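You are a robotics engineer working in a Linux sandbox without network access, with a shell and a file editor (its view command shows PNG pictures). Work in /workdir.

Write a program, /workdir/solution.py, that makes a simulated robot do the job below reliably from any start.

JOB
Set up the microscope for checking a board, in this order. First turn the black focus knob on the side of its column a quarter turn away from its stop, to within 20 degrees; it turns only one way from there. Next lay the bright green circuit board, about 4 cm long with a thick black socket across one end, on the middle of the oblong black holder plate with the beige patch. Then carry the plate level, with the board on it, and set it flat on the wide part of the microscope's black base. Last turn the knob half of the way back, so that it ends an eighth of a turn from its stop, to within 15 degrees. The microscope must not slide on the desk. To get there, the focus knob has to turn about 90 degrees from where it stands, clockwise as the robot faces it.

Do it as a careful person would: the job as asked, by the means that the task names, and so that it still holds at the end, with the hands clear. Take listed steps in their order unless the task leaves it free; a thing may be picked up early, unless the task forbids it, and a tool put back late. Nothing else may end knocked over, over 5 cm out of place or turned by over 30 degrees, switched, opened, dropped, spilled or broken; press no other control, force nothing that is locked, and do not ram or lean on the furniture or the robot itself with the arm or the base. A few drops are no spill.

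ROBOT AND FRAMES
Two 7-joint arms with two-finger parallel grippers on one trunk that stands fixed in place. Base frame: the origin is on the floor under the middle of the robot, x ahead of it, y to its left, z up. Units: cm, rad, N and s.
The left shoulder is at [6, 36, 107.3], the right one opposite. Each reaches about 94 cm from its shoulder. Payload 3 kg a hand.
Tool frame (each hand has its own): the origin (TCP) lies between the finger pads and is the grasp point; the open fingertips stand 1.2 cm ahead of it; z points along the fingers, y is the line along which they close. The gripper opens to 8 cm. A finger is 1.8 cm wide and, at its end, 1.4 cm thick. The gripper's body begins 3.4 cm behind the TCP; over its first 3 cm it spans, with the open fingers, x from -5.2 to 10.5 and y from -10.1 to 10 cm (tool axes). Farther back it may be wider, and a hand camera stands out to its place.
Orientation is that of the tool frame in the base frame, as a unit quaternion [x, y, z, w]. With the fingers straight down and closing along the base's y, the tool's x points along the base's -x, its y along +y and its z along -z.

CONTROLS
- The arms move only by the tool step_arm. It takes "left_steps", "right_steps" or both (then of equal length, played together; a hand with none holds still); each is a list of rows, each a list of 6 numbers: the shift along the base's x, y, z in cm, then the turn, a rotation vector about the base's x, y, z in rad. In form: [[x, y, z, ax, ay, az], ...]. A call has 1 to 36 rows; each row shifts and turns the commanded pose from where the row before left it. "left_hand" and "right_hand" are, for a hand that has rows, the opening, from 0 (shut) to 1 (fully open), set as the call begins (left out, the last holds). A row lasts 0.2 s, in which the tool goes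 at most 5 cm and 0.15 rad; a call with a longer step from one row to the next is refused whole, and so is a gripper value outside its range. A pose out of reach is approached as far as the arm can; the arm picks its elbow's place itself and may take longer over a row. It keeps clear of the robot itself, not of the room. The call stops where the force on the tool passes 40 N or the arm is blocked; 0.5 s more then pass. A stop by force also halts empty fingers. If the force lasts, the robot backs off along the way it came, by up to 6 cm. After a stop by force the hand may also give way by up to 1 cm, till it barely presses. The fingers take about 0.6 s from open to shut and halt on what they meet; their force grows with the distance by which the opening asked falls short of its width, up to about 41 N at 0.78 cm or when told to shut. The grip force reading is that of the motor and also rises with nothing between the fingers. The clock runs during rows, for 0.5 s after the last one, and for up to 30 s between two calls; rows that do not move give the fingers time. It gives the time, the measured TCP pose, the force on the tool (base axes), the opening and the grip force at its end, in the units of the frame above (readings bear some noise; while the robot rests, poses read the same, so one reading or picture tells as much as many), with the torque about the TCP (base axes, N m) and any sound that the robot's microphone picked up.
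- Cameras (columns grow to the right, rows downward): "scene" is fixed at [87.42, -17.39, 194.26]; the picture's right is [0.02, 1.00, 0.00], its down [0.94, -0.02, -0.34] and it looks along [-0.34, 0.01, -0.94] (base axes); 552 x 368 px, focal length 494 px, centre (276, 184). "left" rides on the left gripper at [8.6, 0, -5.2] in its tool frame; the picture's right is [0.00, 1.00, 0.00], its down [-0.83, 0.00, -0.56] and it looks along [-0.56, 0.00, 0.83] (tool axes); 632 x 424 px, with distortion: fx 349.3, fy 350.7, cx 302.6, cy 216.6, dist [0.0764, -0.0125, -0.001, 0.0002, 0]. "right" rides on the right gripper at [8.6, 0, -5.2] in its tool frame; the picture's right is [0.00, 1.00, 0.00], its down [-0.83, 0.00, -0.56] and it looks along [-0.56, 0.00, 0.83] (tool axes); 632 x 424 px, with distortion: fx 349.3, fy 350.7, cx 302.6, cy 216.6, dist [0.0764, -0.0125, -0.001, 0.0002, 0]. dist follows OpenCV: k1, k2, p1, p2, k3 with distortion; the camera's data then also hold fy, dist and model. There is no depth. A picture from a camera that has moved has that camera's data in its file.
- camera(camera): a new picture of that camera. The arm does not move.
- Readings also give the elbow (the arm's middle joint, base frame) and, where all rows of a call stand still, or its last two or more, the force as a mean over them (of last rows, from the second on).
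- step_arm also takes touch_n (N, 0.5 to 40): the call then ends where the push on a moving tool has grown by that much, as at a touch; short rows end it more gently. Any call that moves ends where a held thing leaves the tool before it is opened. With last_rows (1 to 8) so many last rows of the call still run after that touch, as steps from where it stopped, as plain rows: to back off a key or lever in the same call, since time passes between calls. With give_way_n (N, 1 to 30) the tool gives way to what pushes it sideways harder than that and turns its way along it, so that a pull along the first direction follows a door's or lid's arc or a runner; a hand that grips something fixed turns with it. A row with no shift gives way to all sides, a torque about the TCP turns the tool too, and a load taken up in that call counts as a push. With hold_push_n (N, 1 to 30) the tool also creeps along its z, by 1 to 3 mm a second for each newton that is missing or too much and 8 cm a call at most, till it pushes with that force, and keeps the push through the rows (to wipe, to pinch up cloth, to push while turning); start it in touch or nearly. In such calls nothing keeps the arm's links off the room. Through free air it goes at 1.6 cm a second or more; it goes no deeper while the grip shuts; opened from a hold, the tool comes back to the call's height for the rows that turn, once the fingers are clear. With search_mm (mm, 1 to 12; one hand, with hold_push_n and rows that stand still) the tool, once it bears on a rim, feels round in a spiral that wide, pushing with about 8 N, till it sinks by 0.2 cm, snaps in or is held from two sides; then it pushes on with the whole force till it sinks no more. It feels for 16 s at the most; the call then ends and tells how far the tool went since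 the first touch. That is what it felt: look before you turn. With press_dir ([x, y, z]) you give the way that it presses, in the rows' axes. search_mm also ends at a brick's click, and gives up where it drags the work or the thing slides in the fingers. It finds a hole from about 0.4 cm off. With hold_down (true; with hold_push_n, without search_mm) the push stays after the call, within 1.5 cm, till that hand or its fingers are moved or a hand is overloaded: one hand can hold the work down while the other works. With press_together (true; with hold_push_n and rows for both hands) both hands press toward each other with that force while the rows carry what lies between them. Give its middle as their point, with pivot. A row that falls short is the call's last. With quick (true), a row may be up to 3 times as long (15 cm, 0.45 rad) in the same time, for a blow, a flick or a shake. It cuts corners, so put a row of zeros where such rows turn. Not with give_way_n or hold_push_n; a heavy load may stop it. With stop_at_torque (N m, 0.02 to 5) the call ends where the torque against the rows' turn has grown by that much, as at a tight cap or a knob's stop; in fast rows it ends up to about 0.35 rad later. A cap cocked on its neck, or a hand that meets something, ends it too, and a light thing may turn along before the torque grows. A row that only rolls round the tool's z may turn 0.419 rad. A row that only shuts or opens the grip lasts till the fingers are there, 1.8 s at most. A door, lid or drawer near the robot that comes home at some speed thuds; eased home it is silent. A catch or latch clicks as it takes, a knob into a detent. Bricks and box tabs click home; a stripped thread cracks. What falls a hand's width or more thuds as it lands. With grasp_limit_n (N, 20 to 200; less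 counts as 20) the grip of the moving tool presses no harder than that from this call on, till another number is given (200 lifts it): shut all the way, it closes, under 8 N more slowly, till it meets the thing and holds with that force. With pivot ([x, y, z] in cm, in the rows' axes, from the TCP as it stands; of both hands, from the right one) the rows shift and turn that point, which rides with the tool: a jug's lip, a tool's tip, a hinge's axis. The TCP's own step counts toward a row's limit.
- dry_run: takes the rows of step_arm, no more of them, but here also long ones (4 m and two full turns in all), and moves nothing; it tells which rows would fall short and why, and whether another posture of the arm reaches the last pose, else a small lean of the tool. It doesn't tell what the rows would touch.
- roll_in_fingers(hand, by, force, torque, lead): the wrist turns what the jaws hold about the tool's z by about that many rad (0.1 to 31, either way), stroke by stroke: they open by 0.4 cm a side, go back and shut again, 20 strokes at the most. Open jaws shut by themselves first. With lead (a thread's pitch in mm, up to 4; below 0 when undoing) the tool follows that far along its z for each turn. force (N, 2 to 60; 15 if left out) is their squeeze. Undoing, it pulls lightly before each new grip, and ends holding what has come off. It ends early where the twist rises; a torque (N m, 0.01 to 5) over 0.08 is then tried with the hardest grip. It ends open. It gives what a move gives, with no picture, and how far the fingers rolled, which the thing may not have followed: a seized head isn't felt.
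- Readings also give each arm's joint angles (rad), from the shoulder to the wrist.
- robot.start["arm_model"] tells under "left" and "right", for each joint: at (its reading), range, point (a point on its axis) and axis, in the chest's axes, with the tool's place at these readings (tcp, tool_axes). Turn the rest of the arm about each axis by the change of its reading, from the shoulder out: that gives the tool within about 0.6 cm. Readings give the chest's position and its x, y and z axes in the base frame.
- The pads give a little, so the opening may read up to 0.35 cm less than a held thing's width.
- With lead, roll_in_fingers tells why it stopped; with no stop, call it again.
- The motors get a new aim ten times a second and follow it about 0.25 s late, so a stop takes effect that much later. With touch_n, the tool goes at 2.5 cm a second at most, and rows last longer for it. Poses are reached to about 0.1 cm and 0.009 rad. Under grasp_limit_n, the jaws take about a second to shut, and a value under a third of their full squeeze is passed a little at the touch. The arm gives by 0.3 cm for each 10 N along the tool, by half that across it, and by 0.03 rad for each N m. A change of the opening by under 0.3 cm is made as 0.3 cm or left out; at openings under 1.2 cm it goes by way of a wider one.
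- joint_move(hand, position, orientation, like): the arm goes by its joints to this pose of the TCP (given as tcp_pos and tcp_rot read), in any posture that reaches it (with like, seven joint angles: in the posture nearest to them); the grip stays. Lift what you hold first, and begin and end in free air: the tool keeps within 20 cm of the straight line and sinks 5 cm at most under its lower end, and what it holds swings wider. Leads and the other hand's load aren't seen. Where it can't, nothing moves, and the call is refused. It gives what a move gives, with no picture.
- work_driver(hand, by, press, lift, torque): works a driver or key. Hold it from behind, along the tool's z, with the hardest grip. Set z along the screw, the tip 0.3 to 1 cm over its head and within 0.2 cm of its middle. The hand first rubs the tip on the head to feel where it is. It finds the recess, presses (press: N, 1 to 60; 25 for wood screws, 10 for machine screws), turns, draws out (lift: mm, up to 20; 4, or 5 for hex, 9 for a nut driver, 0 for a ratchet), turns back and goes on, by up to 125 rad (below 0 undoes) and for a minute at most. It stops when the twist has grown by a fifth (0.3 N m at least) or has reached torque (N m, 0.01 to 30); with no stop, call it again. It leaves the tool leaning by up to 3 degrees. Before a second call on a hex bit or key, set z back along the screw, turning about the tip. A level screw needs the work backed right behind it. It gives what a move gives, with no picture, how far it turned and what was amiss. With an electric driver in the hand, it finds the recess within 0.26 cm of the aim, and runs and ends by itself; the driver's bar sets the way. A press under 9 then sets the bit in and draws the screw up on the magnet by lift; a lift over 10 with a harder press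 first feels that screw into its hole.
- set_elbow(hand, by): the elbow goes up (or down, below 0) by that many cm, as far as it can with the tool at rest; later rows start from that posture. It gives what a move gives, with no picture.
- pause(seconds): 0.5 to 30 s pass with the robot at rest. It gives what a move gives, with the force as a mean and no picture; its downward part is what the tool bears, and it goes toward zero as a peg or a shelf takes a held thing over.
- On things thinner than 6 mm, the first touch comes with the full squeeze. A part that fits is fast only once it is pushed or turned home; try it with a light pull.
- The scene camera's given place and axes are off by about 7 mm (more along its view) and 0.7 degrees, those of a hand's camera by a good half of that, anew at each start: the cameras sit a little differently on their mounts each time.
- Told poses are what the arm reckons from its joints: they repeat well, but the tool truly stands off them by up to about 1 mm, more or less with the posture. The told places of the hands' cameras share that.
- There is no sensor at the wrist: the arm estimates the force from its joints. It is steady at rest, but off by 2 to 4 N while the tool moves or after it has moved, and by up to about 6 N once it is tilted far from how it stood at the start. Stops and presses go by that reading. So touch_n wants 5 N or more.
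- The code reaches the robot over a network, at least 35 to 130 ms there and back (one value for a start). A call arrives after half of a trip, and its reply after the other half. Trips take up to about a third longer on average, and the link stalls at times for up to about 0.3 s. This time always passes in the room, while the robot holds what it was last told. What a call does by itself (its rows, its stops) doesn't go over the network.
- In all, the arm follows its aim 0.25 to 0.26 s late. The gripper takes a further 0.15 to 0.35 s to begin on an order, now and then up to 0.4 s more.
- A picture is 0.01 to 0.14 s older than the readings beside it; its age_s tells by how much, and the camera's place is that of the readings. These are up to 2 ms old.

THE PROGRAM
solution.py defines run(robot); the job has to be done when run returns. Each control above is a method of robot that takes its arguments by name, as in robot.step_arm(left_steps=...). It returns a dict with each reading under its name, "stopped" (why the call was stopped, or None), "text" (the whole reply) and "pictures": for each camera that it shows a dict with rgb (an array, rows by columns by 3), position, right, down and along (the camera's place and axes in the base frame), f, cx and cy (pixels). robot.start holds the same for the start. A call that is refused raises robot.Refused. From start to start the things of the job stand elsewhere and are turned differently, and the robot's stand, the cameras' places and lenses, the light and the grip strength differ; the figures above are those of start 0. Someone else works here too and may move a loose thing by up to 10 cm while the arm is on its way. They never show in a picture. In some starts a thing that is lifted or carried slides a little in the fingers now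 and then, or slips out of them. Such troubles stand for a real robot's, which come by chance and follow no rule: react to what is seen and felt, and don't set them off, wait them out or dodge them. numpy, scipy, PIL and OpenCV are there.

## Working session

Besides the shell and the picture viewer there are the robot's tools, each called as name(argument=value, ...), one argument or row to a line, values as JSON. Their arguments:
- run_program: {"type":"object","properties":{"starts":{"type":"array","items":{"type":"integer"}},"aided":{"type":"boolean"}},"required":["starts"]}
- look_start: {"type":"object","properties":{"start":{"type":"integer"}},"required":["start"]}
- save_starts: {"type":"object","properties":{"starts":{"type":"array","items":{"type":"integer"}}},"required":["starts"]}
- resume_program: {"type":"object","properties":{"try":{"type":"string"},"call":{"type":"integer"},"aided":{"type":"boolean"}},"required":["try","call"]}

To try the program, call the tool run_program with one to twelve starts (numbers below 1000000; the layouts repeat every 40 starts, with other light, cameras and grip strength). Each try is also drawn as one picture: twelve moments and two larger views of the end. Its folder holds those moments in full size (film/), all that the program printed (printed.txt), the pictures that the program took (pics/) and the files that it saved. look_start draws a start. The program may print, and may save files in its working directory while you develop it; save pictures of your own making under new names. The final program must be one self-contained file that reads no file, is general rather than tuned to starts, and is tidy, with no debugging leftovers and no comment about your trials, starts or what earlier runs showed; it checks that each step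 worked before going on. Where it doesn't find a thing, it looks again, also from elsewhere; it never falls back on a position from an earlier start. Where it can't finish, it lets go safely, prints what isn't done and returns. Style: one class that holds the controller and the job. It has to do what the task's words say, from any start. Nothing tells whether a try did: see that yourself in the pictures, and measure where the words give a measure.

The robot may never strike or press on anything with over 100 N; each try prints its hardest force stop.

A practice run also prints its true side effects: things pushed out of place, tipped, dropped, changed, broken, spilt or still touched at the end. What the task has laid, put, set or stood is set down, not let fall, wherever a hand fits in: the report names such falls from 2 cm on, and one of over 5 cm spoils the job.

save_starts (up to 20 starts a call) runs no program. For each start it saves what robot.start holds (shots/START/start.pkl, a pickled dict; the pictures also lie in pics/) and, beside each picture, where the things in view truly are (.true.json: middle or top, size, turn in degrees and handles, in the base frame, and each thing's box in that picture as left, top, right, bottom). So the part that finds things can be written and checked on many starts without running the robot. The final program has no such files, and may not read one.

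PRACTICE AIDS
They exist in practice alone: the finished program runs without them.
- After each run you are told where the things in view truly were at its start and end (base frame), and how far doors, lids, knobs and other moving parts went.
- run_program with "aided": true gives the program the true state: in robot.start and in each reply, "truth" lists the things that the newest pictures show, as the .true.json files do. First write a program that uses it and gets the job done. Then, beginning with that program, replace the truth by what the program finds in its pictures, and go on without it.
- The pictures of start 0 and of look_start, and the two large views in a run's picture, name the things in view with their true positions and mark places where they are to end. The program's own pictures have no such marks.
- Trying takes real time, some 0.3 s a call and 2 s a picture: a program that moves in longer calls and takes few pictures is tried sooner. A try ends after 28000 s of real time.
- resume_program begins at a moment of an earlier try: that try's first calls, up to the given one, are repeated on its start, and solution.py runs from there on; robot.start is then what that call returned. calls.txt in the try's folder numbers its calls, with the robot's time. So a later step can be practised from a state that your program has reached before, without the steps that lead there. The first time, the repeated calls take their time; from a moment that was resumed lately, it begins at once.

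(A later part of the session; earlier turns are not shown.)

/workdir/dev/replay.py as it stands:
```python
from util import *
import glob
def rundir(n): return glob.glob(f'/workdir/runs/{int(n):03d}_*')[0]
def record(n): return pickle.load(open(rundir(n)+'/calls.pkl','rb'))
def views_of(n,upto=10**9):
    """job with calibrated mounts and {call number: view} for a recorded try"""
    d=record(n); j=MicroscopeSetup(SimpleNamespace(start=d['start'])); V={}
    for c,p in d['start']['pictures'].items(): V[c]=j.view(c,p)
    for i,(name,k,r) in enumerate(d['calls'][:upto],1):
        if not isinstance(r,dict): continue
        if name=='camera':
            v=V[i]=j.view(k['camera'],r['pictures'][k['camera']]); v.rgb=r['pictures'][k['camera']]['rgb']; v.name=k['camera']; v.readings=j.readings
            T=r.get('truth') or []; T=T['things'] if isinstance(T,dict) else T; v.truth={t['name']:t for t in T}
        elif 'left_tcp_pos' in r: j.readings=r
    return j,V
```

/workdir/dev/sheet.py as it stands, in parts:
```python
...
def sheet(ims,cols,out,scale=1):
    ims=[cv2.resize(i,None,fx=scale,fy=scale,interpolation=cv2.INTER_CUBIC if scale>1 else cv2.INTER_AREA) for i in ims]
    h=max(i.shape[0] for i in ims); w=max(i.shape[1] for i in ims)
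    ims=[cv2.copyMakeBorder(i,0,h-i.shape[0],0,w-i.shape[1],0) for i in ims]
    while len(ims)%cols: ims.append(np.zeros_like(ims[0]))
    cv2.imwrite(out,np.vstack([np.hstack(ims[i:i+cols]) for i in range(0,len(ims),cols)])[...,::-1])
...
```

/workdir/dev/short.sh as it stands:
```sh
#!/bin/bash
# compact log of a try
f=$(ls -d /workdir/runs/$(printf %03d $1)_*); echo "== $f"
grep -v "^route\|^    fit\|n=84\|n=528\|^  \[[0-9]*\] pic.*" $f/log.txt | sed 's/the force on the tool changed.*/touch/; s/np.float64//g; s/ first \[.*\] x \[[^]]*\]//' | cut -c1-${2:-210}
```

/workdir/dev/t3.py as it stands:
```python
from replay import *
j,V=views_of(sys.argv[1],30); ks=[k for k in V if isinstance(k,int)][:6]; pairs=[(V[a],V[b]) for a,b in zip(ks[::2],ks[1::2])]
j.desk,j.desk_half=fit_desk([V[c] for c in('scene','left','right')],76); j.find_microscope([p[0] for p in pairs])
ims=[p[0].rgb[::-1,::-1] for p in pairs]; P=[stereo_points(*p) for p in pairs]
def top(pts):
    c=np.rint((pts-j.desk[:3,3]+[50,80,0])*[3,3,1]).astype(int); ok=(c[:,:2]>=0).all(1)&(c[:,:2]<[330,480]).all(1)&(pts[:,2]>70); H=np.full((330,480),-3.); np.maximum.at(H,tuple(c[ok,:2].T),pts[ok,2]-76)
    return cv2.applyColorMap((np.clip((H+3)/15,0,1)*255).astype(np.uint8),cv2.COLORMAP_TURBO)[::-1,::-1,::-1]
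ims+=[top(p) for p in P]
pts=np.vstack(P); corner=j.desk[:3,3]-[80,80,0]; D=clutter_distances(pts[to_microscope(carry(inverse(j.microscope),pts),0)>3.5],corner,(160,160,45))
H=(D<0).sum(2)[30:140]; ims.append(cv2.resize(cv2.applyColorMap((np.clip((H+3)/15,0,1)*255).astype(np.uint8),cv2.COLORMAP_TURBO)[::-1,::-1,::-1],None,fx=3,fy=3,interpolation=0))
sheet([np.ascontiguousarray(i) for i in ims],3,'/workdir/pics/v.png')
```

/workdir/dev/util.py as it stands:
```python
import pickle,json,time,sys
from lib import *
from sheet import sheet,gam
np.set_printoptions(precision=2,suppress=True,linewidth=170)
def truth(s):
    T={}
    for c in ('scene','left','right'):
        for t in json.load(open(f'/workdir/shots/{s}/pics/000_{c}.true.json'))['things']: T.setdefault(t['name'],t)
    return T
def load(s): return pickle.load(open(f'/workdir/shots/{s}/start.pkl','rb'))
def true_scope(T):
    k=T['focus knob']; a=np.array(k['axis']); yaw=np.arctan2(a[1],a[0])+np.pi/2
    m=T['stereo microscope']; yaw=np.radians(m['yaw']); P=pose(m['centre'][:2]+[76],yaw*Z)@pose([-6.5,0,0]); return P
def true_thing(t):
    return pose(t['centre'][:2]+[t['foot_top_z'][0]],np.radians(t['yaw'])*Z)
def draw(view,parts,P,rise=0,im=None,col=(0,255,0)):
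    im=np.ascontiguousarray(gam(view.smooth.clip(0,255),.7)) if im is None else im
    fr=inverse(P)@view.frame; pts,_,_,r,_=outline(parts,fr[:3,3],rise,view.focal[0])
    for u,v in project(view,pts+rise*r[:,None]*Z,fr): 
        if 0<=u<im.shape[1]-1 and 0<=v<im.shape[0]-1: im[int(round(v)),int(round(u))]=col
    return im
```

run_program(
  starts=[0,5,13,4,22,14],
  aided=true,
)

```text
start 0: the program ran to its end; ended at 100 s after 59 calls; force stops 0; side effects: none; picture: runs/010_start0/film.png
truly, at the start (base frame, cm): focus knob middle [68.6, -49.6, 96.0], turned to -0.0 degrees (shut 0.0, open 300.0); green test board middle [76.5, 21.2, 76.3], turned 62.0 degrees; board holder top [55.8, -6.4, 76.8], turned 77.0 degrees; black board holder middle [56.2, -6.5, 76.5], turned 77.0 degrees; stereo microscope middle [64.8, -42.9, 92.6], turned 87.0 degrees; microscope light key middle [64.5, -49.4, 109.4], slid to -0.0 (shut 0.0, open 0.2); microscope head middle [64.3, -41.1, 97.2], slid to -0.0 (shut 0.0, open 5.0)
truly, at the end (base frame, cm): focus knob middle [68.6, -49.6, 97.5], turned to 89.5 degrees (shut 0.0, open 300.0); green test board middle [76.5, 21.2, 76.3], turned 62.0 degrees; board holder top [55.8, -6.4, 76.8], turned 77.0 degrees; black board holder middle [56.2, -6.5, 76.5], turned 77.0 degrees; stereo microscope middle [64.8, -42.9, 92.6], turned 87.0 degrees; microscope light key middle [64.5, -49.4, 109.4], slid to -0.0 (shut 0.0, open 0.2); microscope head middle [64.3, -41.1, 98.7], slid to 1.49 (shut 0.0, open 5.0); stereo microscope plug middle [72.2, -65.0, 78.1], turned 91.0 degrees; stereo microscope cord middle [73.2, -67.4, 76.9]; screen heating plate middle [87.5, -46.5, 79.2], turned 90.0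 degrees; screen heating plate cord middle [84.2, -70.3, 78.3]; beige pocket book middle [84.1, -25.5, 76.5], turned 91.0 degrees
truly, parts that move: focus knob turns from 0 (shut) to 300 (open) degrees: -0 at the start, -0 to 89.5 on the way, 89.5 at the end; microscope light key slides from 0 (shut) to 2 (open) mm: -0 at the start, -0 to -0 on the way, -0 at the end; microscope head slides from 0 (shut) to 50 (open) mm: -0 at the start, -0 to 14.9 on the way, 14.9 at the end
Not done, as no grip takes the board to the plate: put the board on the plate and the plate on the base; turn the knob half of the way back; take the hands clear

start 5: the program ran to its end; ended at 274 s after 181 calls; force stops 0; side effects: none; picture: runs/010_start5/film.png
truly, at the start (base frame, cm): focus knob middle [59.7, -24.6, 96.0], turned to -0.0 degrees (shut 0.0, open 300.0); green test board middle [59.7, 46.3, 76.3], turned -48.0 degrees; board holder top [69.4, 12.4, 76.8], turned -52.0 degrees; black board holder middle [69.1, 12.1, 76.5], turned -52.0 degrees; stereo microscope middle [66.1, -20.4, 92.6], turned 1.0 degrees; microscope light key middle [59.6, -20.5, 109.4], slid to -0.0 (shut 0.0, open 0.2); microscope head middle [67.8, -19.8, 97.2], slid to -0.0 (shut 0.0, open 5.0)
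truly, at the end (base frame, cm): focus knob middle [59.7, -24.6, 96.8], turned to 45.2 degrees (shut 0.0, open 300.0); green test board middle [70.5, -19.0, 78.8], turned -89.0 degrees; board holder top [70.7, -19.0, 78.4], turned -89.0 degrees; black board holder middle [70.3, -19.0, 78.1], turned -89.0 degrees; stereo microscope middle [66.1, -20.4, 92.6], turned 1.0 degrees; microscope light key middle [59.6, -20.5, 109.4], slid to -0.0 (shut 0.0, open 0.2)
truly, parts that move: focus knob turns from 0 (shut) to 300 (open) degrees: -0 at the start, -0 to 89.2 on the way, 45.2 at the end; microscope light key slides from 0 (shut) to 2 (open) mm: -0 at the start, -0 to -0 on the way, -0 at the end; microscope head slides from 0 (shut) to 50 (open) mm: -0 at the start, -0 to 14.9 on the way, 7.5 at the end; alcohol pump dish slides from 0 (shut) to 6 (open) mm: -0 at the start, -0 to -0 on the way, -0 at the end; heating plate knob turns from 0 (shut) to 90 (open) degrees: 0 at the start, 0 to 0 on the way, 0 at the end; fifth organiser lid turns from 0 (shut) to 120 (open) degrees: -0 at the start, -0 to -0 on the way, -0 at the end; fourth organiser lid turns from 0 (shut) to 120 (open) degrees: -0 at the start, -0 to -0 on the way, -0 at the end; third organiser lid turns from 0 (shut) to 120 (open) degrees: -0 at the start, -0 to -0 on the way, -0 at the end
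The microscope is set up.

start 13: the program ran to its end; ended at 278 s after 161 calls; force stops 0; side effects: none; picture: runs/010_start13/film.png
truly, at the start (base frame, cm): focus knob middle [94.3, -8.1, 96.0], turned to -0.0 degrees (shut 0.0, open 300.0); green test board middle [47.3, 9.5, 76.3], turned 70.0 degrees; board holder top [62.6, 16.8, 76.8], turned -58.0 degrees; black board holder middle [62.3, 16.6, 76.5], turned -58.0 degrees; stereo microscope middle [92.6, -15.6, 92.6], turned -135.0 degrees; alcohol pump dish middle [66.5, 30.4, 83.8], slid to -0.0 (shut 0.0, open 0.6)
truly, at the end (base frame, cm): focus knob middle [94.3, -8.1, 96.7], turned to 44.0 degrees (shut 0.0, open 300.0); green test board middle [89.0, -17.6, 78.8], turned 45.0 degrees; board holder top [88.5, -18.1, 78.4], turned 134.0 degrees; black board holder middle [88.8, -17.8, 78.1], turned 134.0 degrees; stereo microscope middle [92.6, -15.6, 92.6], turned -135.0 degrees
truly, parts that move: focus knob turns from 0 (shut) to 300 (open) degrees: -0 at the start, -0 to 89.9 on the way, 44 at the end; alcohol pump dish slides from 0 (shut) to 6 (open) mm: -0 at the start, -0 to -0 on the way, -0 at the end; microscope head slides from 0 (shut) to 50 (open) mm: -0 at the start, -0 to 15 on the way, 7.3 at the end; microscope light key slides from 0 (shut) to 2 (open) mm: -0 at the start, -0 to -0 on the way, -0 at the end; fifth organiser lid turns from 0 (shut) to 120 (open) degrees: -0 at the start, -0 to -0 on the way, -0 at the end; fourth organiser lid turns from 0 (shut) to 120 (open) degrees: -0 at the start, -0 to -0 on the way, -0 at the end; third organiser lid turns from 0 (shut) to 120 (open) degrees: -0 at the start, -0 to -0 on the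 way, -0 at the end; second organiser lid turns from 0 (shut) to 120 (open) degrees: -0 at the start, -0 to -0 on the way, -0 at the end
The microscope is set up.

start 4: the program ran to its end; ended at 102 s after 70 calls; force stops 0; side effects: none; picture: runs/010_start4/film.png
truly, at the start (base frame, cm): focus knob middle [57.1, 42.3, 96.0], turned to -0.0 degrees (shut 0.0, open 300.0); green test board middle [16.6, 64.5, 76.3], turned 74.0 degrees; board holder top [30.3, 57.3, 76.8], turned 161.0 degrees; black board holder middle [30.5, 57.6, 76.5], turned 161.0 degrees; stereo microscope middle [54.7, 35.0, 92.6], turned -140.0 degrees; microscope light key middle [59.7, 39.2, 109.4], slid to -0.0 (shut 0.0, open 0.2); microscope head middle [53.8, 33.5, 97.2], slid to -0.0 (shut 0.0, open 5.0)
truly, at the end (base frame, cm): focus knob middle [57.1, 42.3, 97.5], turned to 89.5 degrees (shut 0.0, open 300.0); green test board middle [30.4, 57.5, 77.2], turned 70.0 degrees; board holder top [30.3, 57.3, 76.8], turned 161.0 degrees; black board holder middle [30.5, 57.6, 76.5], turned 161.0 degrees; stereo microscope middle [54.7, 35.0, 92.6], turned -140.0 degrees; alcohol pump dish middle [34.6, 83.4, 83.8], slid to -0.0 (shut 0.0, open 0.6); alcohol pump pot middle [34.6, 83.4, 79.4], turned 135.0 degrees; blue screen cloth middle [38.7, 77.1, 76.3], its own corners [[44.3, 77.1, 76.3], [38.7, 82.6, 76.3], [33.1, 77.2, 76.3], [38.6, 71.7, 76.3]], 100% lying open; blue phone battery middle [45.5, 71.2, 76.2], turned 139.0 degrees; rosin pot lid middle [47.2, 80.2, 78.7], turned 135.0 degrees; amber screw organiser middle [43.5, 87.5, 76.8], turned 133.0 degrees; first organiser lid middle [46.8, 84.1, 77.7], turned to -0.0 degrees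 (shut 0.0, open 120.0); small plastic sleeve middle [51.7, 80.3, 76.0], its own corners [[50.8, 75.3, 76.0], [55.7, 83.5, 76.0], [52.6, 85.4, 76.0], [47.7, 77.1, 76.0]], 100% lying open; black camera module middle [53.1, 82.0, 76.2], turned 135.0 degrees; copper-shielded board middle [48.9, 89.7, 76.2], turned 135.0 degrees; teal silicone mat middle [41.2, 99.6, 76.1], turned 134.0 degrees
truly, parts that move: focus knob turns from 0 (shut) to 300 (open) degrees: -0 at the start, -0 to 89.5 on the way, 89.5 at the end; microscope light key slides from 0 (shut) to 2 (open) mm: -0 at the start, -0 to -0 on the way, -0 at the end; microscope head slides from 0 (shut) to 50 (open) mm: -0 at the start, -0 to 14.9 on the way, 14.9 at the end; alcohol pump dish slides from 0 (shut) to 6 (open) mm: -0 at the start, -0 to -0 on the way, -0 at the end; first organiser lid turns from 0 (shut) to 120 (open) degrees: -0 at the start, -0 to -0 on the way, -0 at the end
Not done, as the left arm finds no clear route: put the board on the plate and the plate on the base; turn the knob half of the way back; take the hands clear

start 22: the program ran to its end; ended at 230 s after 137 calls; force stops 0; side effects: none; picture: runs/010_start22/film.png
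truly, at the start (base frame, cm): focus knob middle [73.1, -18.8, 96.5], turned to -0.0 degrees (shut 0.0, open 300.0); green test board middle [65.3, 24.3, 76.3], turned 174.0 degrees; board holder top [69.9, 10.5, 76.8], turned -33.0 degrees; black board holder middle [69.7, 10.2, 76.5], turned -33.0 degrees; stereo microscope middle [74.9, -26.2, 92.9], turned -109.0 degrees; microscope light key middle [76.8, -20.6, 109.9], slid to -0.0 (shut 0.0, open 0.2); microscope head middle [74.8, -28.2, 97.4], slid to -0.0 (shut 0.0, open 5.0)
truly, at the end (base frame, cm): focus knob middle [73.1, -18.8, 97.2], turned to 44.6 degrees (shut 0.0, open 300.0); green test board middle [72.8, -29.1, 79.0], turned 160.0 degrees; board holder top [72.8, -28.9, 78.6], turned -19.0 degrees; black board holder middle [72.6, -29.3, 78.3], turned -19.0 degrees; stereo microscope middle [74.9, -26.2, 92.9], turned -109.0 degrees
truly, parts that move: focus knob turns from 0 (shut) to 300 (open) degrees: -0 at the start, -0 to 89.8 on the way, 44.6 at the end; microscope light key slides from 0 (shut) to 2 (open) mm: -0 at the start, -0 to -0 on the way, -0 at the end; microscope head slides from 0 (shut) to 50 (open) mm: -0 at the start, -0 to 15 on the way, 7.4 at the end; alcohol pump dish slides from 0 (shut) to 6 (open) mm: -0 at the start, -0 to -0 on the way, -0 at the end; first organiser lid turns from 0 (shut) to 120 (open) degrees: -0 at the start, -0 to -0 on the way, -0 at the end; second organiser lid turns from 0 (shut) to 120 (open) degrees: -0 at the start, -0 to -0 on the way, -0 at the end; third organiser lid turns from 0 (shut) to 120 (open) degrees: -0 at the start, -0 to -0 on the way, -0 at the end
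The microscope is set up.

start 14: the program ran to its end; ended at 224 s after 126 calls; force stops 0; side effects: none; picture: runs/010_start14/film.png
truly, at the start (base frame, cm): focus knob middle [80.9, -12.4, 96.0], turned to -0.0 degrees (shut 0.0, open 300.0); green test board middle [76.3, 33.1, 76.3], turned 117.0 degrees; board holder top [74.5, 12.5, 76.8], turned 44.0 degrees; black board holder middle [74.8, 12.2, 76.5], turned 44.0 degrees; stereo microscope middle [74.4, -16.6, 92.6], turned 180.0 degrees; microscope light key middle [80.9, -16.5, 109.4], slid to -0.0 (shut 0.0, open 0.2); microscope head middle [72.7, -17.1, 97.2], slid to -0.0 (shut 0.0, open 5.0)
truly, at the end (base frame, cm): focus knob middle [80.9, -12.4, 96.8], turned to 44.7 degrees (shut 0.0, open 300.0); green test board middle [70.8, -15.3, 78.8], turned -1.0 degrees; board holder top [70.7, -15.3, 78.4], turned -90.0 degrees; black board holder middle [70.3, -15.3, 78.1], turned -90.0 degrees; stereo microscope middle [74.4, -16.6, 92.6], turned 180.0 degrees
truly, parts that move: focus knob turns from 0 (shut) to 300 (open) degrees: -0 at the start, -0 to 89.3 on the way, 44.7 at the end; microscope light key slides from 0 (shut) to 2 (open) mm: -0 at the start, -0 to -0 on the way, -0 at the end; microscope head slides from 0 (shut) to 50 (open) mm: -0 at the start, -0 to 14.9 on the way, 7.5 at the end; alcohol pump dish slides from 0 (shut) to 6 (open) mm: -0 at the start, -0 to -0 on the way, -0 at the end; first organiser lid turns from 0 (shut) to 120 (open) degrees: -0 at the start, -0 to -0 on the way, -0 at the end; second organiser lid turns from 0 (shut) to 120 (open) degrees: -0 at the start, -0 to -0 on the way, -0 at the end; third organiser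 lid turns from 0 (shut) to 120 (open) degrees: -0 at the start, -0 to -0 on the way, -0 at the end; fifth organiser lid turns from 0 (shut) to 120 (open) degrees: -0 at the start, -0 to -0 on the way, -0 at the end
The microscope is set up.
```

```bash
cd /workdir/dev && sed -i 's|f=$(ls -d /workdir/runs/$(printf %03d $1)_\*)|f=/workdir/runs/$(printf %03d ${1%_*})_start${1#*_}|' short.sh && sed -i "s|def rundir(n):.*|def rundir(n): a,b=str(n).split('_'); return f'/workdir/runs/{int(a):03d}_start{b}'|" replay.py && ./short.sh 10_0 && ./short.sh 10_4 && ./short.sh 10_5
```

```text
== /workdir/runs/010_start0
find_microscope [32] t=45 cpu=2.8 True (64.54,-49.25,75.86|87.3 t0.1)
locate [32] t=45 cpu=0.3 holder plate True (56.12,-6.46,75.93|76.6 t0.1)
locate [32] t=45 cpu=0.4 circuit board True (76.43,21.09,75.88|62.5 t0.1)
survey [32] t=45 cpu=7.9 desk (77.50,-14.00,76.00|-90.0 t0.0) [66.  26.5] walls [array([ 0.,  1., -0., 80.])] rests [(0.0), (0.0)] mounts [array([-0.21,  0.03, -0.51]), array([ 0.14, -0.26, -0.05])]
stroke [47] t=77 cpu=0.9 knob 44.7 scope (64.52,-49.30,75.89|87.3 t0.2)
stroke [59] t=100 cpu=0.7 knob 89.6 scope (64.50,-49.29,75.90|87.3 t0.2)
plan [59] t=100 cpu=0.0 n=96 NONE
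== /workdir/runs/010_start4
find_microscope [24] t=26 cpu=2.6 True (59.68,39.00,75.87|-140.0 t0.2)
locate [24] t=26 cpu=0.3 holder plate True (30.55,57.34,75.94|161.1 t0.3)
locate [24] t=26 cpu=0.4 circuit board True (16.68,64.21,75.87|73.8 t0.0)
survey [24] t=26 cpu=6.9 desk (63.25,49.25,76.00|-45.0 t0.0) [55.15 27.22] walls [array([-0.71,  0.71, -0.  , 65.05])] rests [(0.0), (0.0)] mounts [array([-0.19,  0.32,  0.26]), array([ 0.32, -0.53, -1.02])]
stroke [39] t=62 cpu=1.0 knob 89.8 scope (59.92,38.95,76.13|-140.2 t0.4)
plan [39] t=62 cpu=0.2 n=96 left cost 3.76 q [-1.06 -0.04 -0.17  2.69  0.02  0.8   0.05] width 3.12 route (16.68,64.21,78.87|73.8 t0.0) (30.49,57.15,78.87|71.1 t0.0) (30.49,57.15,76.74|71.1 t0.3)
locate [46] t=70 cpu=0.1 circuit board True (16.70,64.38,75.83|73.6 t0.1)
locate [49] t=73 cpu=0.1 circuit board True (16.69,64.46,75.81|73.9 t0.4)
  [51] stopped step_arm {'touch_n': 6} stopped in row 14 (left hand): touch
touch_down [51] t=78 cpu=0.0 0.92 of 1.70 tcp [17.11 66.11 77.5 ]
take [53] t=81 cpu=0.3 circuit board True width 3.1
locate [56] t=85 cpu=0.1 holder plate True (30.53,57.57,76.07|161.1 t1.2)
  [59] stopped step_arm {'touch_n': 6} stopped in row 13 (left hand): touch
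touch_down [59] t=90 cpu=0.0 0.85 of 1.60 tcp [30.95 59.16 78.43]
locate [64] t=98 cpu=0.1 holder plate True (30.56,57.54,76.15|161.1 t1.4)
locate [64] t=98 cpu=0.1 circuit board True (30.49,57.36,76.85|70.4 t0.1)
plan [64] t=98 cpu=0.5 n=216 left cost 8.32 q [-0.16 -1.21 -1.7   2.96 -1.24  0.88 -0.88] width 7.15 route (30.56,57.54,79.03|161.1 t0.0) (39.87,58.77,79.03|145.5 t0.0) (37.86,48.69,79.03|129.8 t0.0) (50.67,33.
REFUSED joint_move it found no way there; nothing moved
REFUSED joint_move it found no way there; nothing moved
REFUSED joint_move it found no way there; nothing moved
REFUSED joint_move it found no way there; nothing moved
== /workdir/runs/010_start5
find_microscope [27] t=35 cpu=2.6 True (59.43,-20.62,75.83|0.8 t0.3)
locate [27] t=35 cpu=0.3 holder plate True (68.93,11.89,75.88|-51.9 t0.5)
locate [27] t=35 cpu=0.4 circuit board False None
survey [27] t=35 cpu=7.3 desk (84.00,5.50,76.00|-90.0 t0.0) [66.5 26. ] walls [array([ 0.,  1., -0., 61.])] rests [(0.0), (0.0)] mounts [array([ 0.04, -0.01, -0.34]), array([ 0.23, -0.18, -0.11])]
stroke [41] t=69 cpu=1.9 knob 89.5 scope (59.48,-20.35,75.85|0.6 t0.3)
locate [69] t=106 cpu=0.6 circuit board False None
locate [94] t=138 cpu=0.5 circuit board True (59.73,46.09,75.83|-47.5 t0.1)
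plan [94] t=138 cpu=0.3 n=96 left cost 3.13 q [-0.18  0.33  0.02  2.2  -0.01  0.61 -0.98] width 3.12 route (59.73,46.09,78.83|-47.5 t0.0) (69.09,12.02,78.83|-51.9 t0.0) (69.09,12.02,76.68|-51.9 t0.5)
locate [101] t=148 cpu=0.1 circuit board True (59.66,46.29,75.79|-47.5 t0.2)
locate [104] t=151 cpu=0.1 circuit board True (63.68,41.54,75.82|-53.6 t0.4)
take [105] t=152 cpu=0.3 circuit board False width 4.9
plan [105] t=152 cpu=0.4 n=96 left cost 1.13 q [-0.12  0.41  0.06  2.07 -0.05  0.67 -0.97] width 3.12 route (63.68,41.54,78.83|-53.6 t0.0) (69.09,12.02,78.83|-51.9 t0.0) (69.09,12.02,76.68|-51.9 t0.5)
locate [110] t=157 cpu=0.1 circuit board True (63.69,41.53,75.79|-54.0 t0.3)
locate [113] t=159 cpu=0.1 circuit board True (63.74,41.52,75.80|-54.1 t0.6)
  [115] stopped step_arm {'touch_n': 6} stopped in row 14 (left hand): touch
touch_down [115] t=165 cpu=0.0 0.98 of 1.70 tcp [64.8  40.22 77.25]
take [117] t=168 cpu=0.3 circuit board True width 3.09
locate [120] t=174 cpu=0.1 holder plate True (69.09,12.09,75.96|-51.8 t0.6)
  [123] stopped step_arm {'touch_n': 6} stopped in row 11 (left hand): touch
touch_down [123] t=179 cpu=0.0 0.66 of 1.60 tcp [70.51 10.91 78.2 ]
locate [128] t=186 cpu=0.2 holder plate True (69.12,12.04,75.96|-51.8 t0.4)
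locate [128] t=186 cpu=0.1 circuit board True (69.21,12.23,76.69|-52.2 t0.4)
plan [128] t=186 cpu=0.2 n=216 left cost 7.77 q [-0.46  0.49  0.69  2.29  0.    0.15 -0.79] width 7.15 route (69.12,12.04,78.75|-51.8 t0.0) (69.53,6.70,78.75|-70.6 t0.0) (69.95,1.37,78.75|-89.4 t0.0) (70.17,-18
locate [134] t=193 cpu=0.1 holder plate True (68.89,12.24,76.00|-52.0 t0.3)
locate [137] t=196 cpu=0.2 holder plate True (68.81,12.34,76.02|-51.9 t0.3)
  [139] stopped step_arm {'touch_n': 6} stopped in row 15 (left hand): touch
touch_down [139] t=201 cpu=0.0 1.02 of 1.60 tcp [65.22 16.92 77.51]
take [141] t=204 cpu=0.4 holder plate True width 7.17
  [148] stopped step_arm {'touch_n': 6} stopped in row 10 (left hand): touch
touch_down [148] t=222 cpu=0.0 0.55 of 1.60 tcp [ 70.17 -12.85  79.24]
locate [153] t=229 cpu=0.1 holder plate False (70.21,-18.65,77.45|-89.6 t0.0)
locate [153] t=229 cpu=0.1 circuit board True (70.44,-19.52,78.10|-90.0 t1.4)
locate [164] t=245 cpu=0.1 holder plate True (70.55,-19.25,77.55|-90.0 t0.5)
stroke [178] t=269 cpu=1.0 knob 45.5 scope (59.47,-20.28,75.88|0.6 t0.2)
```

```bash
cd /workdir/dev && python t3.py 10_0 2>&1 | tail -2; sed -i 's/D=clutter_distances(.*/j.map_clutter(pts); D=j.clutter/; s/P=\[stereo_points(\*p)/P=[stereo_points(*map(j.without_microscope,p))/' t3.py; python t3.py 10_0
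```

```text
                                                       ~~~~~~~~~~~~~~~~~^^^^^^^^^^^^^^^^^^^^^^^^^^^^^^^^^^^^^^^^^^^^^^^^^^^^^^^^^^^^^^^^^^^^^^^^^^^^^^^^
TypeError: clutter_distances() takes 2 positional arguments but 3 were given
```

View /workdir/pics/v.png

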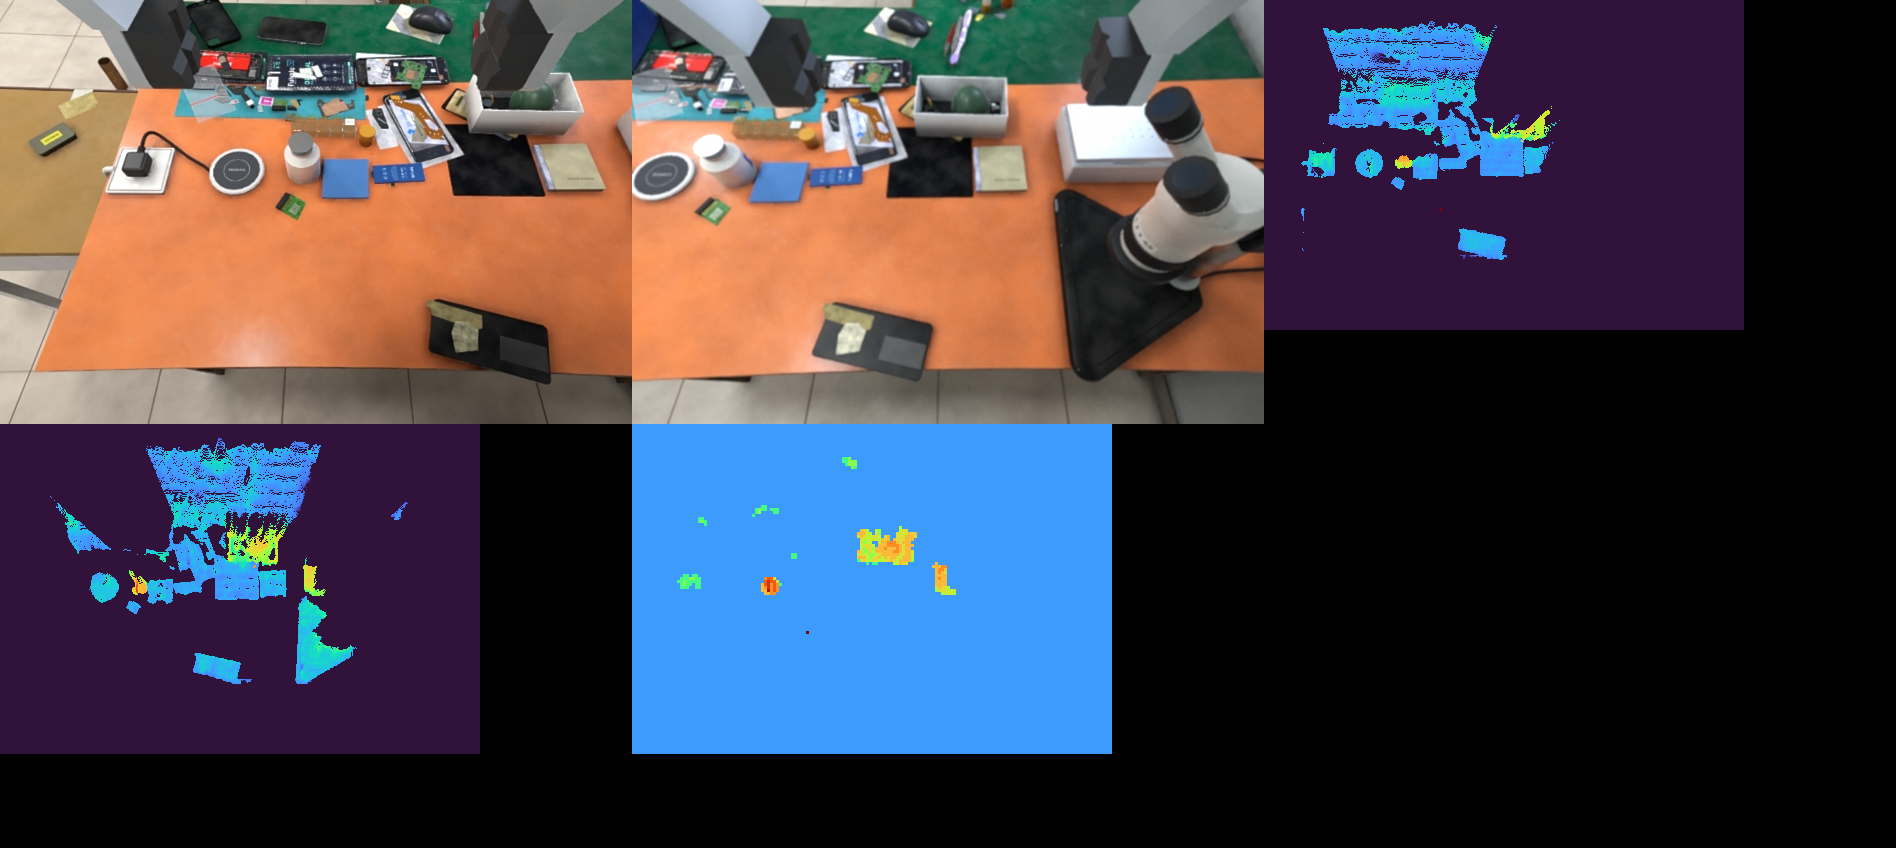

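```bash
cd /workdir/dev && for s in 13 22 14; do ./short.sh 10_$s 150 | grep -v "stopped.*touch"; done; grep -B5 "circuit board False" ../runs/010_start5/log.txt | grep "n=2" | cut -c1-150; grep -B4 "holder plate False" ../runs/010_start5/log.txt | cut -c1-220; python - <<'EOF'
from replay import *
j,V=views_of('10_5'); ks=[k for k in V if isinstance(k,int)]; print(ks)
sheet([np.ascontiguousarray(V[k].rgb[::-1,::-1]) for k in [ks[0],ks[2],ks[4],146 if 146 in V else [k for k in ks if 141<k<148][0],153,164]],3,'/workdir/pics/v.png')
EOF
```

```text
== /workdir/runs/010_start13
find_microscope [30] t=43 cpu=2.7 True (97.20,-10.98,75.84|-135.0 t0.2)
locate [30] t=43 cpu=0.3 holder plate True (62.29,16.28,75.93|-57.5 t0.4)
locate [30] t=43 cpu=0.5 circuit board True (47.44,9.19,75.83|69.9 t0.1)
survey [30] t=43 cpu=8.1 desk (85.75,3.25,76.00|-45.0 t0.0) [66.11 26.87] walls [array([ -0.71,   0.71,  -0.  , 124.45])] rests [(0.0), (0.0)] mounts 
stroke [50] t=84 cpu=1.0 knob 44.8 scope (97.39,-11.09,76.04|-135.2 t0.3)
stroke [62] t=107 cpu=0.7 knob 90.0 scope (97.43,-11.13,76.05|-135.4 t0.4)
plan [62] t=107 cpu=0.4 n=96 left cost 2.14 q [ 0.53  0.18  0.01  2.44  0.    0.53 -1.38] width 3.12 route (47.44,9.19,78.84|69.9 t0.0) (62.46,16.39,7
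locate [75] t=126 cpu=0.1 circuit board True (47.27,9.21,75.79|70.1 t0.5)
locate [78] t=128 cpu=0.1 circuit board True (47.29,9.22,75.82|70.7 t1.1)
touch_down [80] t=133 cpu=0.0 0.99 of 1.70 tcp [47.71 10.83 77.32]
take [82] t=137 cpu=0.5 circuit board True width 3.11
locate [85] t=144 cpu=0.1 holder plate True (62.23,16.43,76.07|-57.6 t0.4)
touch_down [88] t=148 cpu=0.0 0.83 of 1.60 tcp [60.98 15.51 78.3 ]
locate [93] t=156 cpu=0.2 holder plate True (62.31,16.50,76.13|-57.7 t0.9)
locate [93] t=156 cpu=0.1 circuit board True (62.20,16.44,76.86|-146.6 t0.3)
plan [93] t=156 cpu=0.5 n=216 right cost 8.06 q [ 0.11  1.07  0.68  1.18 -0.16  1.06 -1.56] width 7.15 route (62.31,16.50,78.95|-57.7 t0.0) (68.48,6.6
locate [104] t=173 cpu=0.1 holder plate True (62.28,16.47,75.96|-56.9 t0.8)
locate [107] t=176 cpu=0.1 holder plate True (62.28,16.46,75.91|-56.8 t0.5)
touch_down [109] t=181 cpu=0.0 1.03 of 1.60 tcp [65.51 11.63 77.49]
take [111] t=184 cpu=0.3 holder plate True width 7.18
touch_down [119] t=210 cpu=0.0 0.92 of 1.60 tcp [ 84.77 -13.31  79.17]
locate [124] t=217 cpu=0.1 holder plate True (88.74,-17.63,77.61|133.7 t0.5)
locate [124] t=217 cpu=0.1 circuit board True (88.80,-17.43,78.51|45.2 t0.4)
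stroke [143] t=248 cpu=0.9 knob 67.8 scope (97.39,-11.12,76.00|-134.9 t0.4)
stroke [155] t=269 cpu=0.7 knob 45.1 scope (97.38,-11.10,76.00|-134.8 t0.4)
== /workdir/runs/010_start22
find_microscope [28] t=36 cpu=2.5 True (77.06,-19.54,76.39|-109.1 t1.7)
locate [28] t=36 cpu=0.3 holder plate True (69.68,9.98,76.30|-32.9 t0.4)
locate [28] t=36 cpu=0.5 circuit board True (65.40,24.04,76.30|173.7 t0.1)
survey [28] t=36 cpu=7.9 desk (89.50,1.50,76.00|-90.0 t0.0) [65.5 26.5] walls [array([ 0.,  1., -0., 64.])] rests [(0.0), (0.0)] mounts [array([ 0.04,
stroke [44] t=74 cpu=1.8 knob 89.8 scope (77.24,-19.49,76.52|-109.0 t1.9)
plan [44] t=74 cpu=0.3 n=96 left cost 2.60 q [ 0.21  0.39 -0.01  2.07  0.01  0.67  0.09] width 3.12 route (65.40,24.04,79.39|173.7 t0.0) (69.79,10.16,
locate [55] t=90 cpu=0.1 circuit board True (65.18,24.23,76.18|174.4 t0.7)
locate [58] t=92 cpu=0.1 circuit board True (65.15,24.25,76.05|174.5 t0.5)
touch_down [60] t=99 cpu=0.0 1.18 of 1.70 tcp [63.47 24.29 77.25]
take [62] t=102 cpu=0.3 circuit board True width 3.1
locate [65] t=107 cpu=0.2 holder plate True (69.59,10.20,76.10|-32.8 t1.3)
touch_down [68] t=112 cpu=0.0 0.74 of 1.60 tcp [68.19 11.26 78.3 ]
locate [73] t=119 cpu=0.1 holder plate True (69.64,10.15,76.09|-32.8 t0.4)
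locate [73] t=119 cpu=0.1 circuit board True (69.87,10.28,76.81|146.1 t0.6)
plan [73] t=119 cpu=0.3 n=216 right cost 12.70 q [ 1.05  0.89 -0.3   1.34 -0.27  0.89  1.6 ] width 7.15 route (69.64,10.15,79.42|-32.8 t0.0) (61.48,-6
locate [83] t=135 cpu=0.2 holder plate True (69.37,10.29,76.00|-32.9 t0.3)
locate [86] t=138 cpu=0.2 holder plate True (69.27,10.32,76.03|-32.9 t0.1)
touch_down [88] t=143 cpu=0.0 1.15 of 1.60 tcp [64.43 13.58 77.46]
take [90] t=146 cpu=0.5 holder plate True width 7.16
touch_down [97] t=168 cpu=0.0 0.80 of 1.60 tcp [ 66.78 -27.28  79.27]
locate [102] t=175 cpu=0.1 holder plate False (72.28,-29.15,78.12|-19.2 t0.0)
locate [102] t=175 cpu=0.1 circuit board False (72.87,-29.05,78.90|159.7 t0.7)
locate [110] t=186 cpu=0.1 holder plate True (72.34,-29.77,78.10|-18.1 t0.4)
locate [113] t=188 cpu=0.1 circuit board True (72.72,-29.45,78.86|160.0 t0.7)
stroke [132] t=221 cpu=1.4 knob 45.2 scope (77.18,-19.54,76.47|-109.0 t1.8)
== /workdir/runs/010_start14
find_microscope [27] t=36 cpu=2.6 True (80.75,-16.44,75.79|-179.9 t0.2)
locate [27] t=36 cpu=0.3 holder plate True (74.65,12.10,75.84|44.3 t0.6)
locate [27] t=36 cpu=0.4 circuit board True (76.25,32.99,75.78|117.5 t0.0)
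survey [27] t=36 cpu=7.9 desk (83.50,2.00,76.00|-90.0 t0.0) [65.  26.5] walls [array([ 0.,  1., -0., 63.])] rests [(0.0), (0.0)] mounts [array([-0.09,
stroke [44] t=78 cpu=0.8 knob 89.8 scope (80.84,-16.68,75.97|179.8 t0.3)
plan [44] t=78 cpu=0.3 n=96 left cost 3.30 q [-0.06  0.6   0.01  1.78  0.44  0.68 -1.48] width 3.12 route (76.25,32.99,78.79|117.5 t0.0) (74.51,12.24,
locate [52] t=89 cpu=0.1 circuit board True (76.37,32.96,75.78|118.5 t0.4)
locate [55] t=92 cpu=0.1 circuit board True (76.42,32.85,75.80|118.6 t2.0)
touch_down [57] t=98 cpu=0.0 1.03 of 1.70 tcp [75.52 34.26 77.37]
take [59] t=102 cpu=0.4 circuit board True width 3.1
locate [62] t=107 cpu=0.1 holder plate True (74.69,12.26,75.92|43.6 t0.3)
touch_down [65] t=112 cpu=0.0 0.71 of 1.60 tcp [73.27 13.55 78.42]
locate [70] t=120 cpu=0.2 holder plate True (74.67,12.24,76.03|43.8 t1.0)
locate [70] t=120 cpu=0.1 circuit board True (74.38,12.55,76.71|134.4 t0.1)
plan [70] t=120 cpu=0.5 n=216 left cost 6.64 q [ 0.62  0.64 -0.15  1.73 -0.29  0.7   1.49] width 7.15 route (74.67,12.24,78.87|43.8 t0.0) (72.45,8.61,
locate [78] t=131 cpu=0.1 holder plate True (74.63,11.99,75.91|44.0 t0.2)
locate [81] t=134 cpu=0.2 holder plate True (74.48,11.90,75.95|44.1 t1.8)
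touch_down [83] t=140 cpu=0.0 0.88 of 1.60 tcp [70.24  7.86 77.49]
take [85] t=143 cpu=0.4 holder plate True width 7.17
touch_down [93] t=167 cpu=0.0 0.68 of 1.60 tcp [70.25 -9.22 79.39]
locate [98] t=175 cpu=0.1 holder plate False (70.20,-15.02,77.57|-90.4 t0.0)
locate [98] t=175 cpu=0.1 circuit board True (70.67,-15.63,78.31|0.0 t2.0)
locate [105] t=185 cpu=0.2 holder plate True (69.95,-15.36,77.58|-89.2 t0.3)
stroke [122] t=217 cpu=1.0 knob 45.4 scope (80.88,-16.72,75.95|179.8 t0.3)
    fit n=2 (119.96,46.29,75.83|-30.0 t0.0) -> (119.85,46.65,75.83|-28.4 t0.0) rise 0.00->0.000 share 0.22 like 0.73
    fit n=2 (119.71,40.27,75.83|-15.0 t0.0) -> (119.79,40.05,75.84|-12.2 t0.1) rise 0.00->0.000 share 0.27 like 0.68
    fit n=2 (114.44,9.74,75.83|90.0 t0.0) -> (114.51,10.12,75.84|86.3 t0.0) rise 0.00->0.000 share 0.25 like 0.61
    fit n=2 (119.95,45.78,75.83|-30.0 t0.0) -> (119.85,46.12,75.83|-29.2 t0.0) rise 0.00->0.000 share 0.16 like 0.70
    fit n=2 (120.70,49.30,75.83|-7.5 t0.0) -> (120.34,49.35,75.82|-4.6 t0.0) rise 0.00->0.000 share 0.20 like 0.65
    fit n=2 (120.70,53.06,75.83|60.0 t0.0) -> (120.46,53.24,75.83|62.8 t0.1) rise 0.00->0.000 share 0.26 like 0.64
    fit n=2 (63.62,41.59,75.83|-45.0 t0.0) -> (63.68,41.54,75.82|-53.6 t0.4) rise 0.00->0.000 share 0.66 like 0.74
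    fit n=2 (58.89,37.61,75.83|180.0 t0.0) -> (58.52,37.62,75.83|180.0 t0.0) rise 0.00->0.000 share 0.15 like 0.53
    fit n=2 (53.66,34.37,75.83|0.0 t0.0) -> (53.80,34.38,75.83|3.3 t0.0) rise 0.00->0.000 share 0.18 like 0.53
  [153] pic left truth: [('focus k', [59.7, -24.6, 97.5], 89.0, None), ('green t', [70.5, -19.0, 78.8], -89.0, 1), ('black b', [70.3, -19.0, 78.1], -89.0, 0)]
    fit n=3 (70.21,-18.65,77.45|-89.6 t0.0) -> (70.20,-19.24,77.47|-89.2 t0.2) rise 0.00->0.000 share 0.27 like 0.62
    fit n=3 (70.21,-20.15,77.45|-90.0 t0.0) -> (70.19,-19.37,77.44|-89.2 t0.2) rise 0.00->0.000 share 0.26 like 0.62
    fit n=3 (71.21,-26.65,77.45|97.5 t0.0) -> (71.34,-25.96,77.40|95.3 t0.0) rise 0.00->0.000 share 0.25 like 0.51
locate [153] t=229 cpu=0.1 holder plate False (70.21,-18.65,77.45|-89.6 t0.0)
[8, 11, 14, 17, 24, 27, 33, 41, 50, 53, 57, 60, 66, 69, 75, 78, 82, 85, 91, 94, 101, 104, 110, 113, 120, 128, 134, 137, 145, 153, 164, 170, 178]
```

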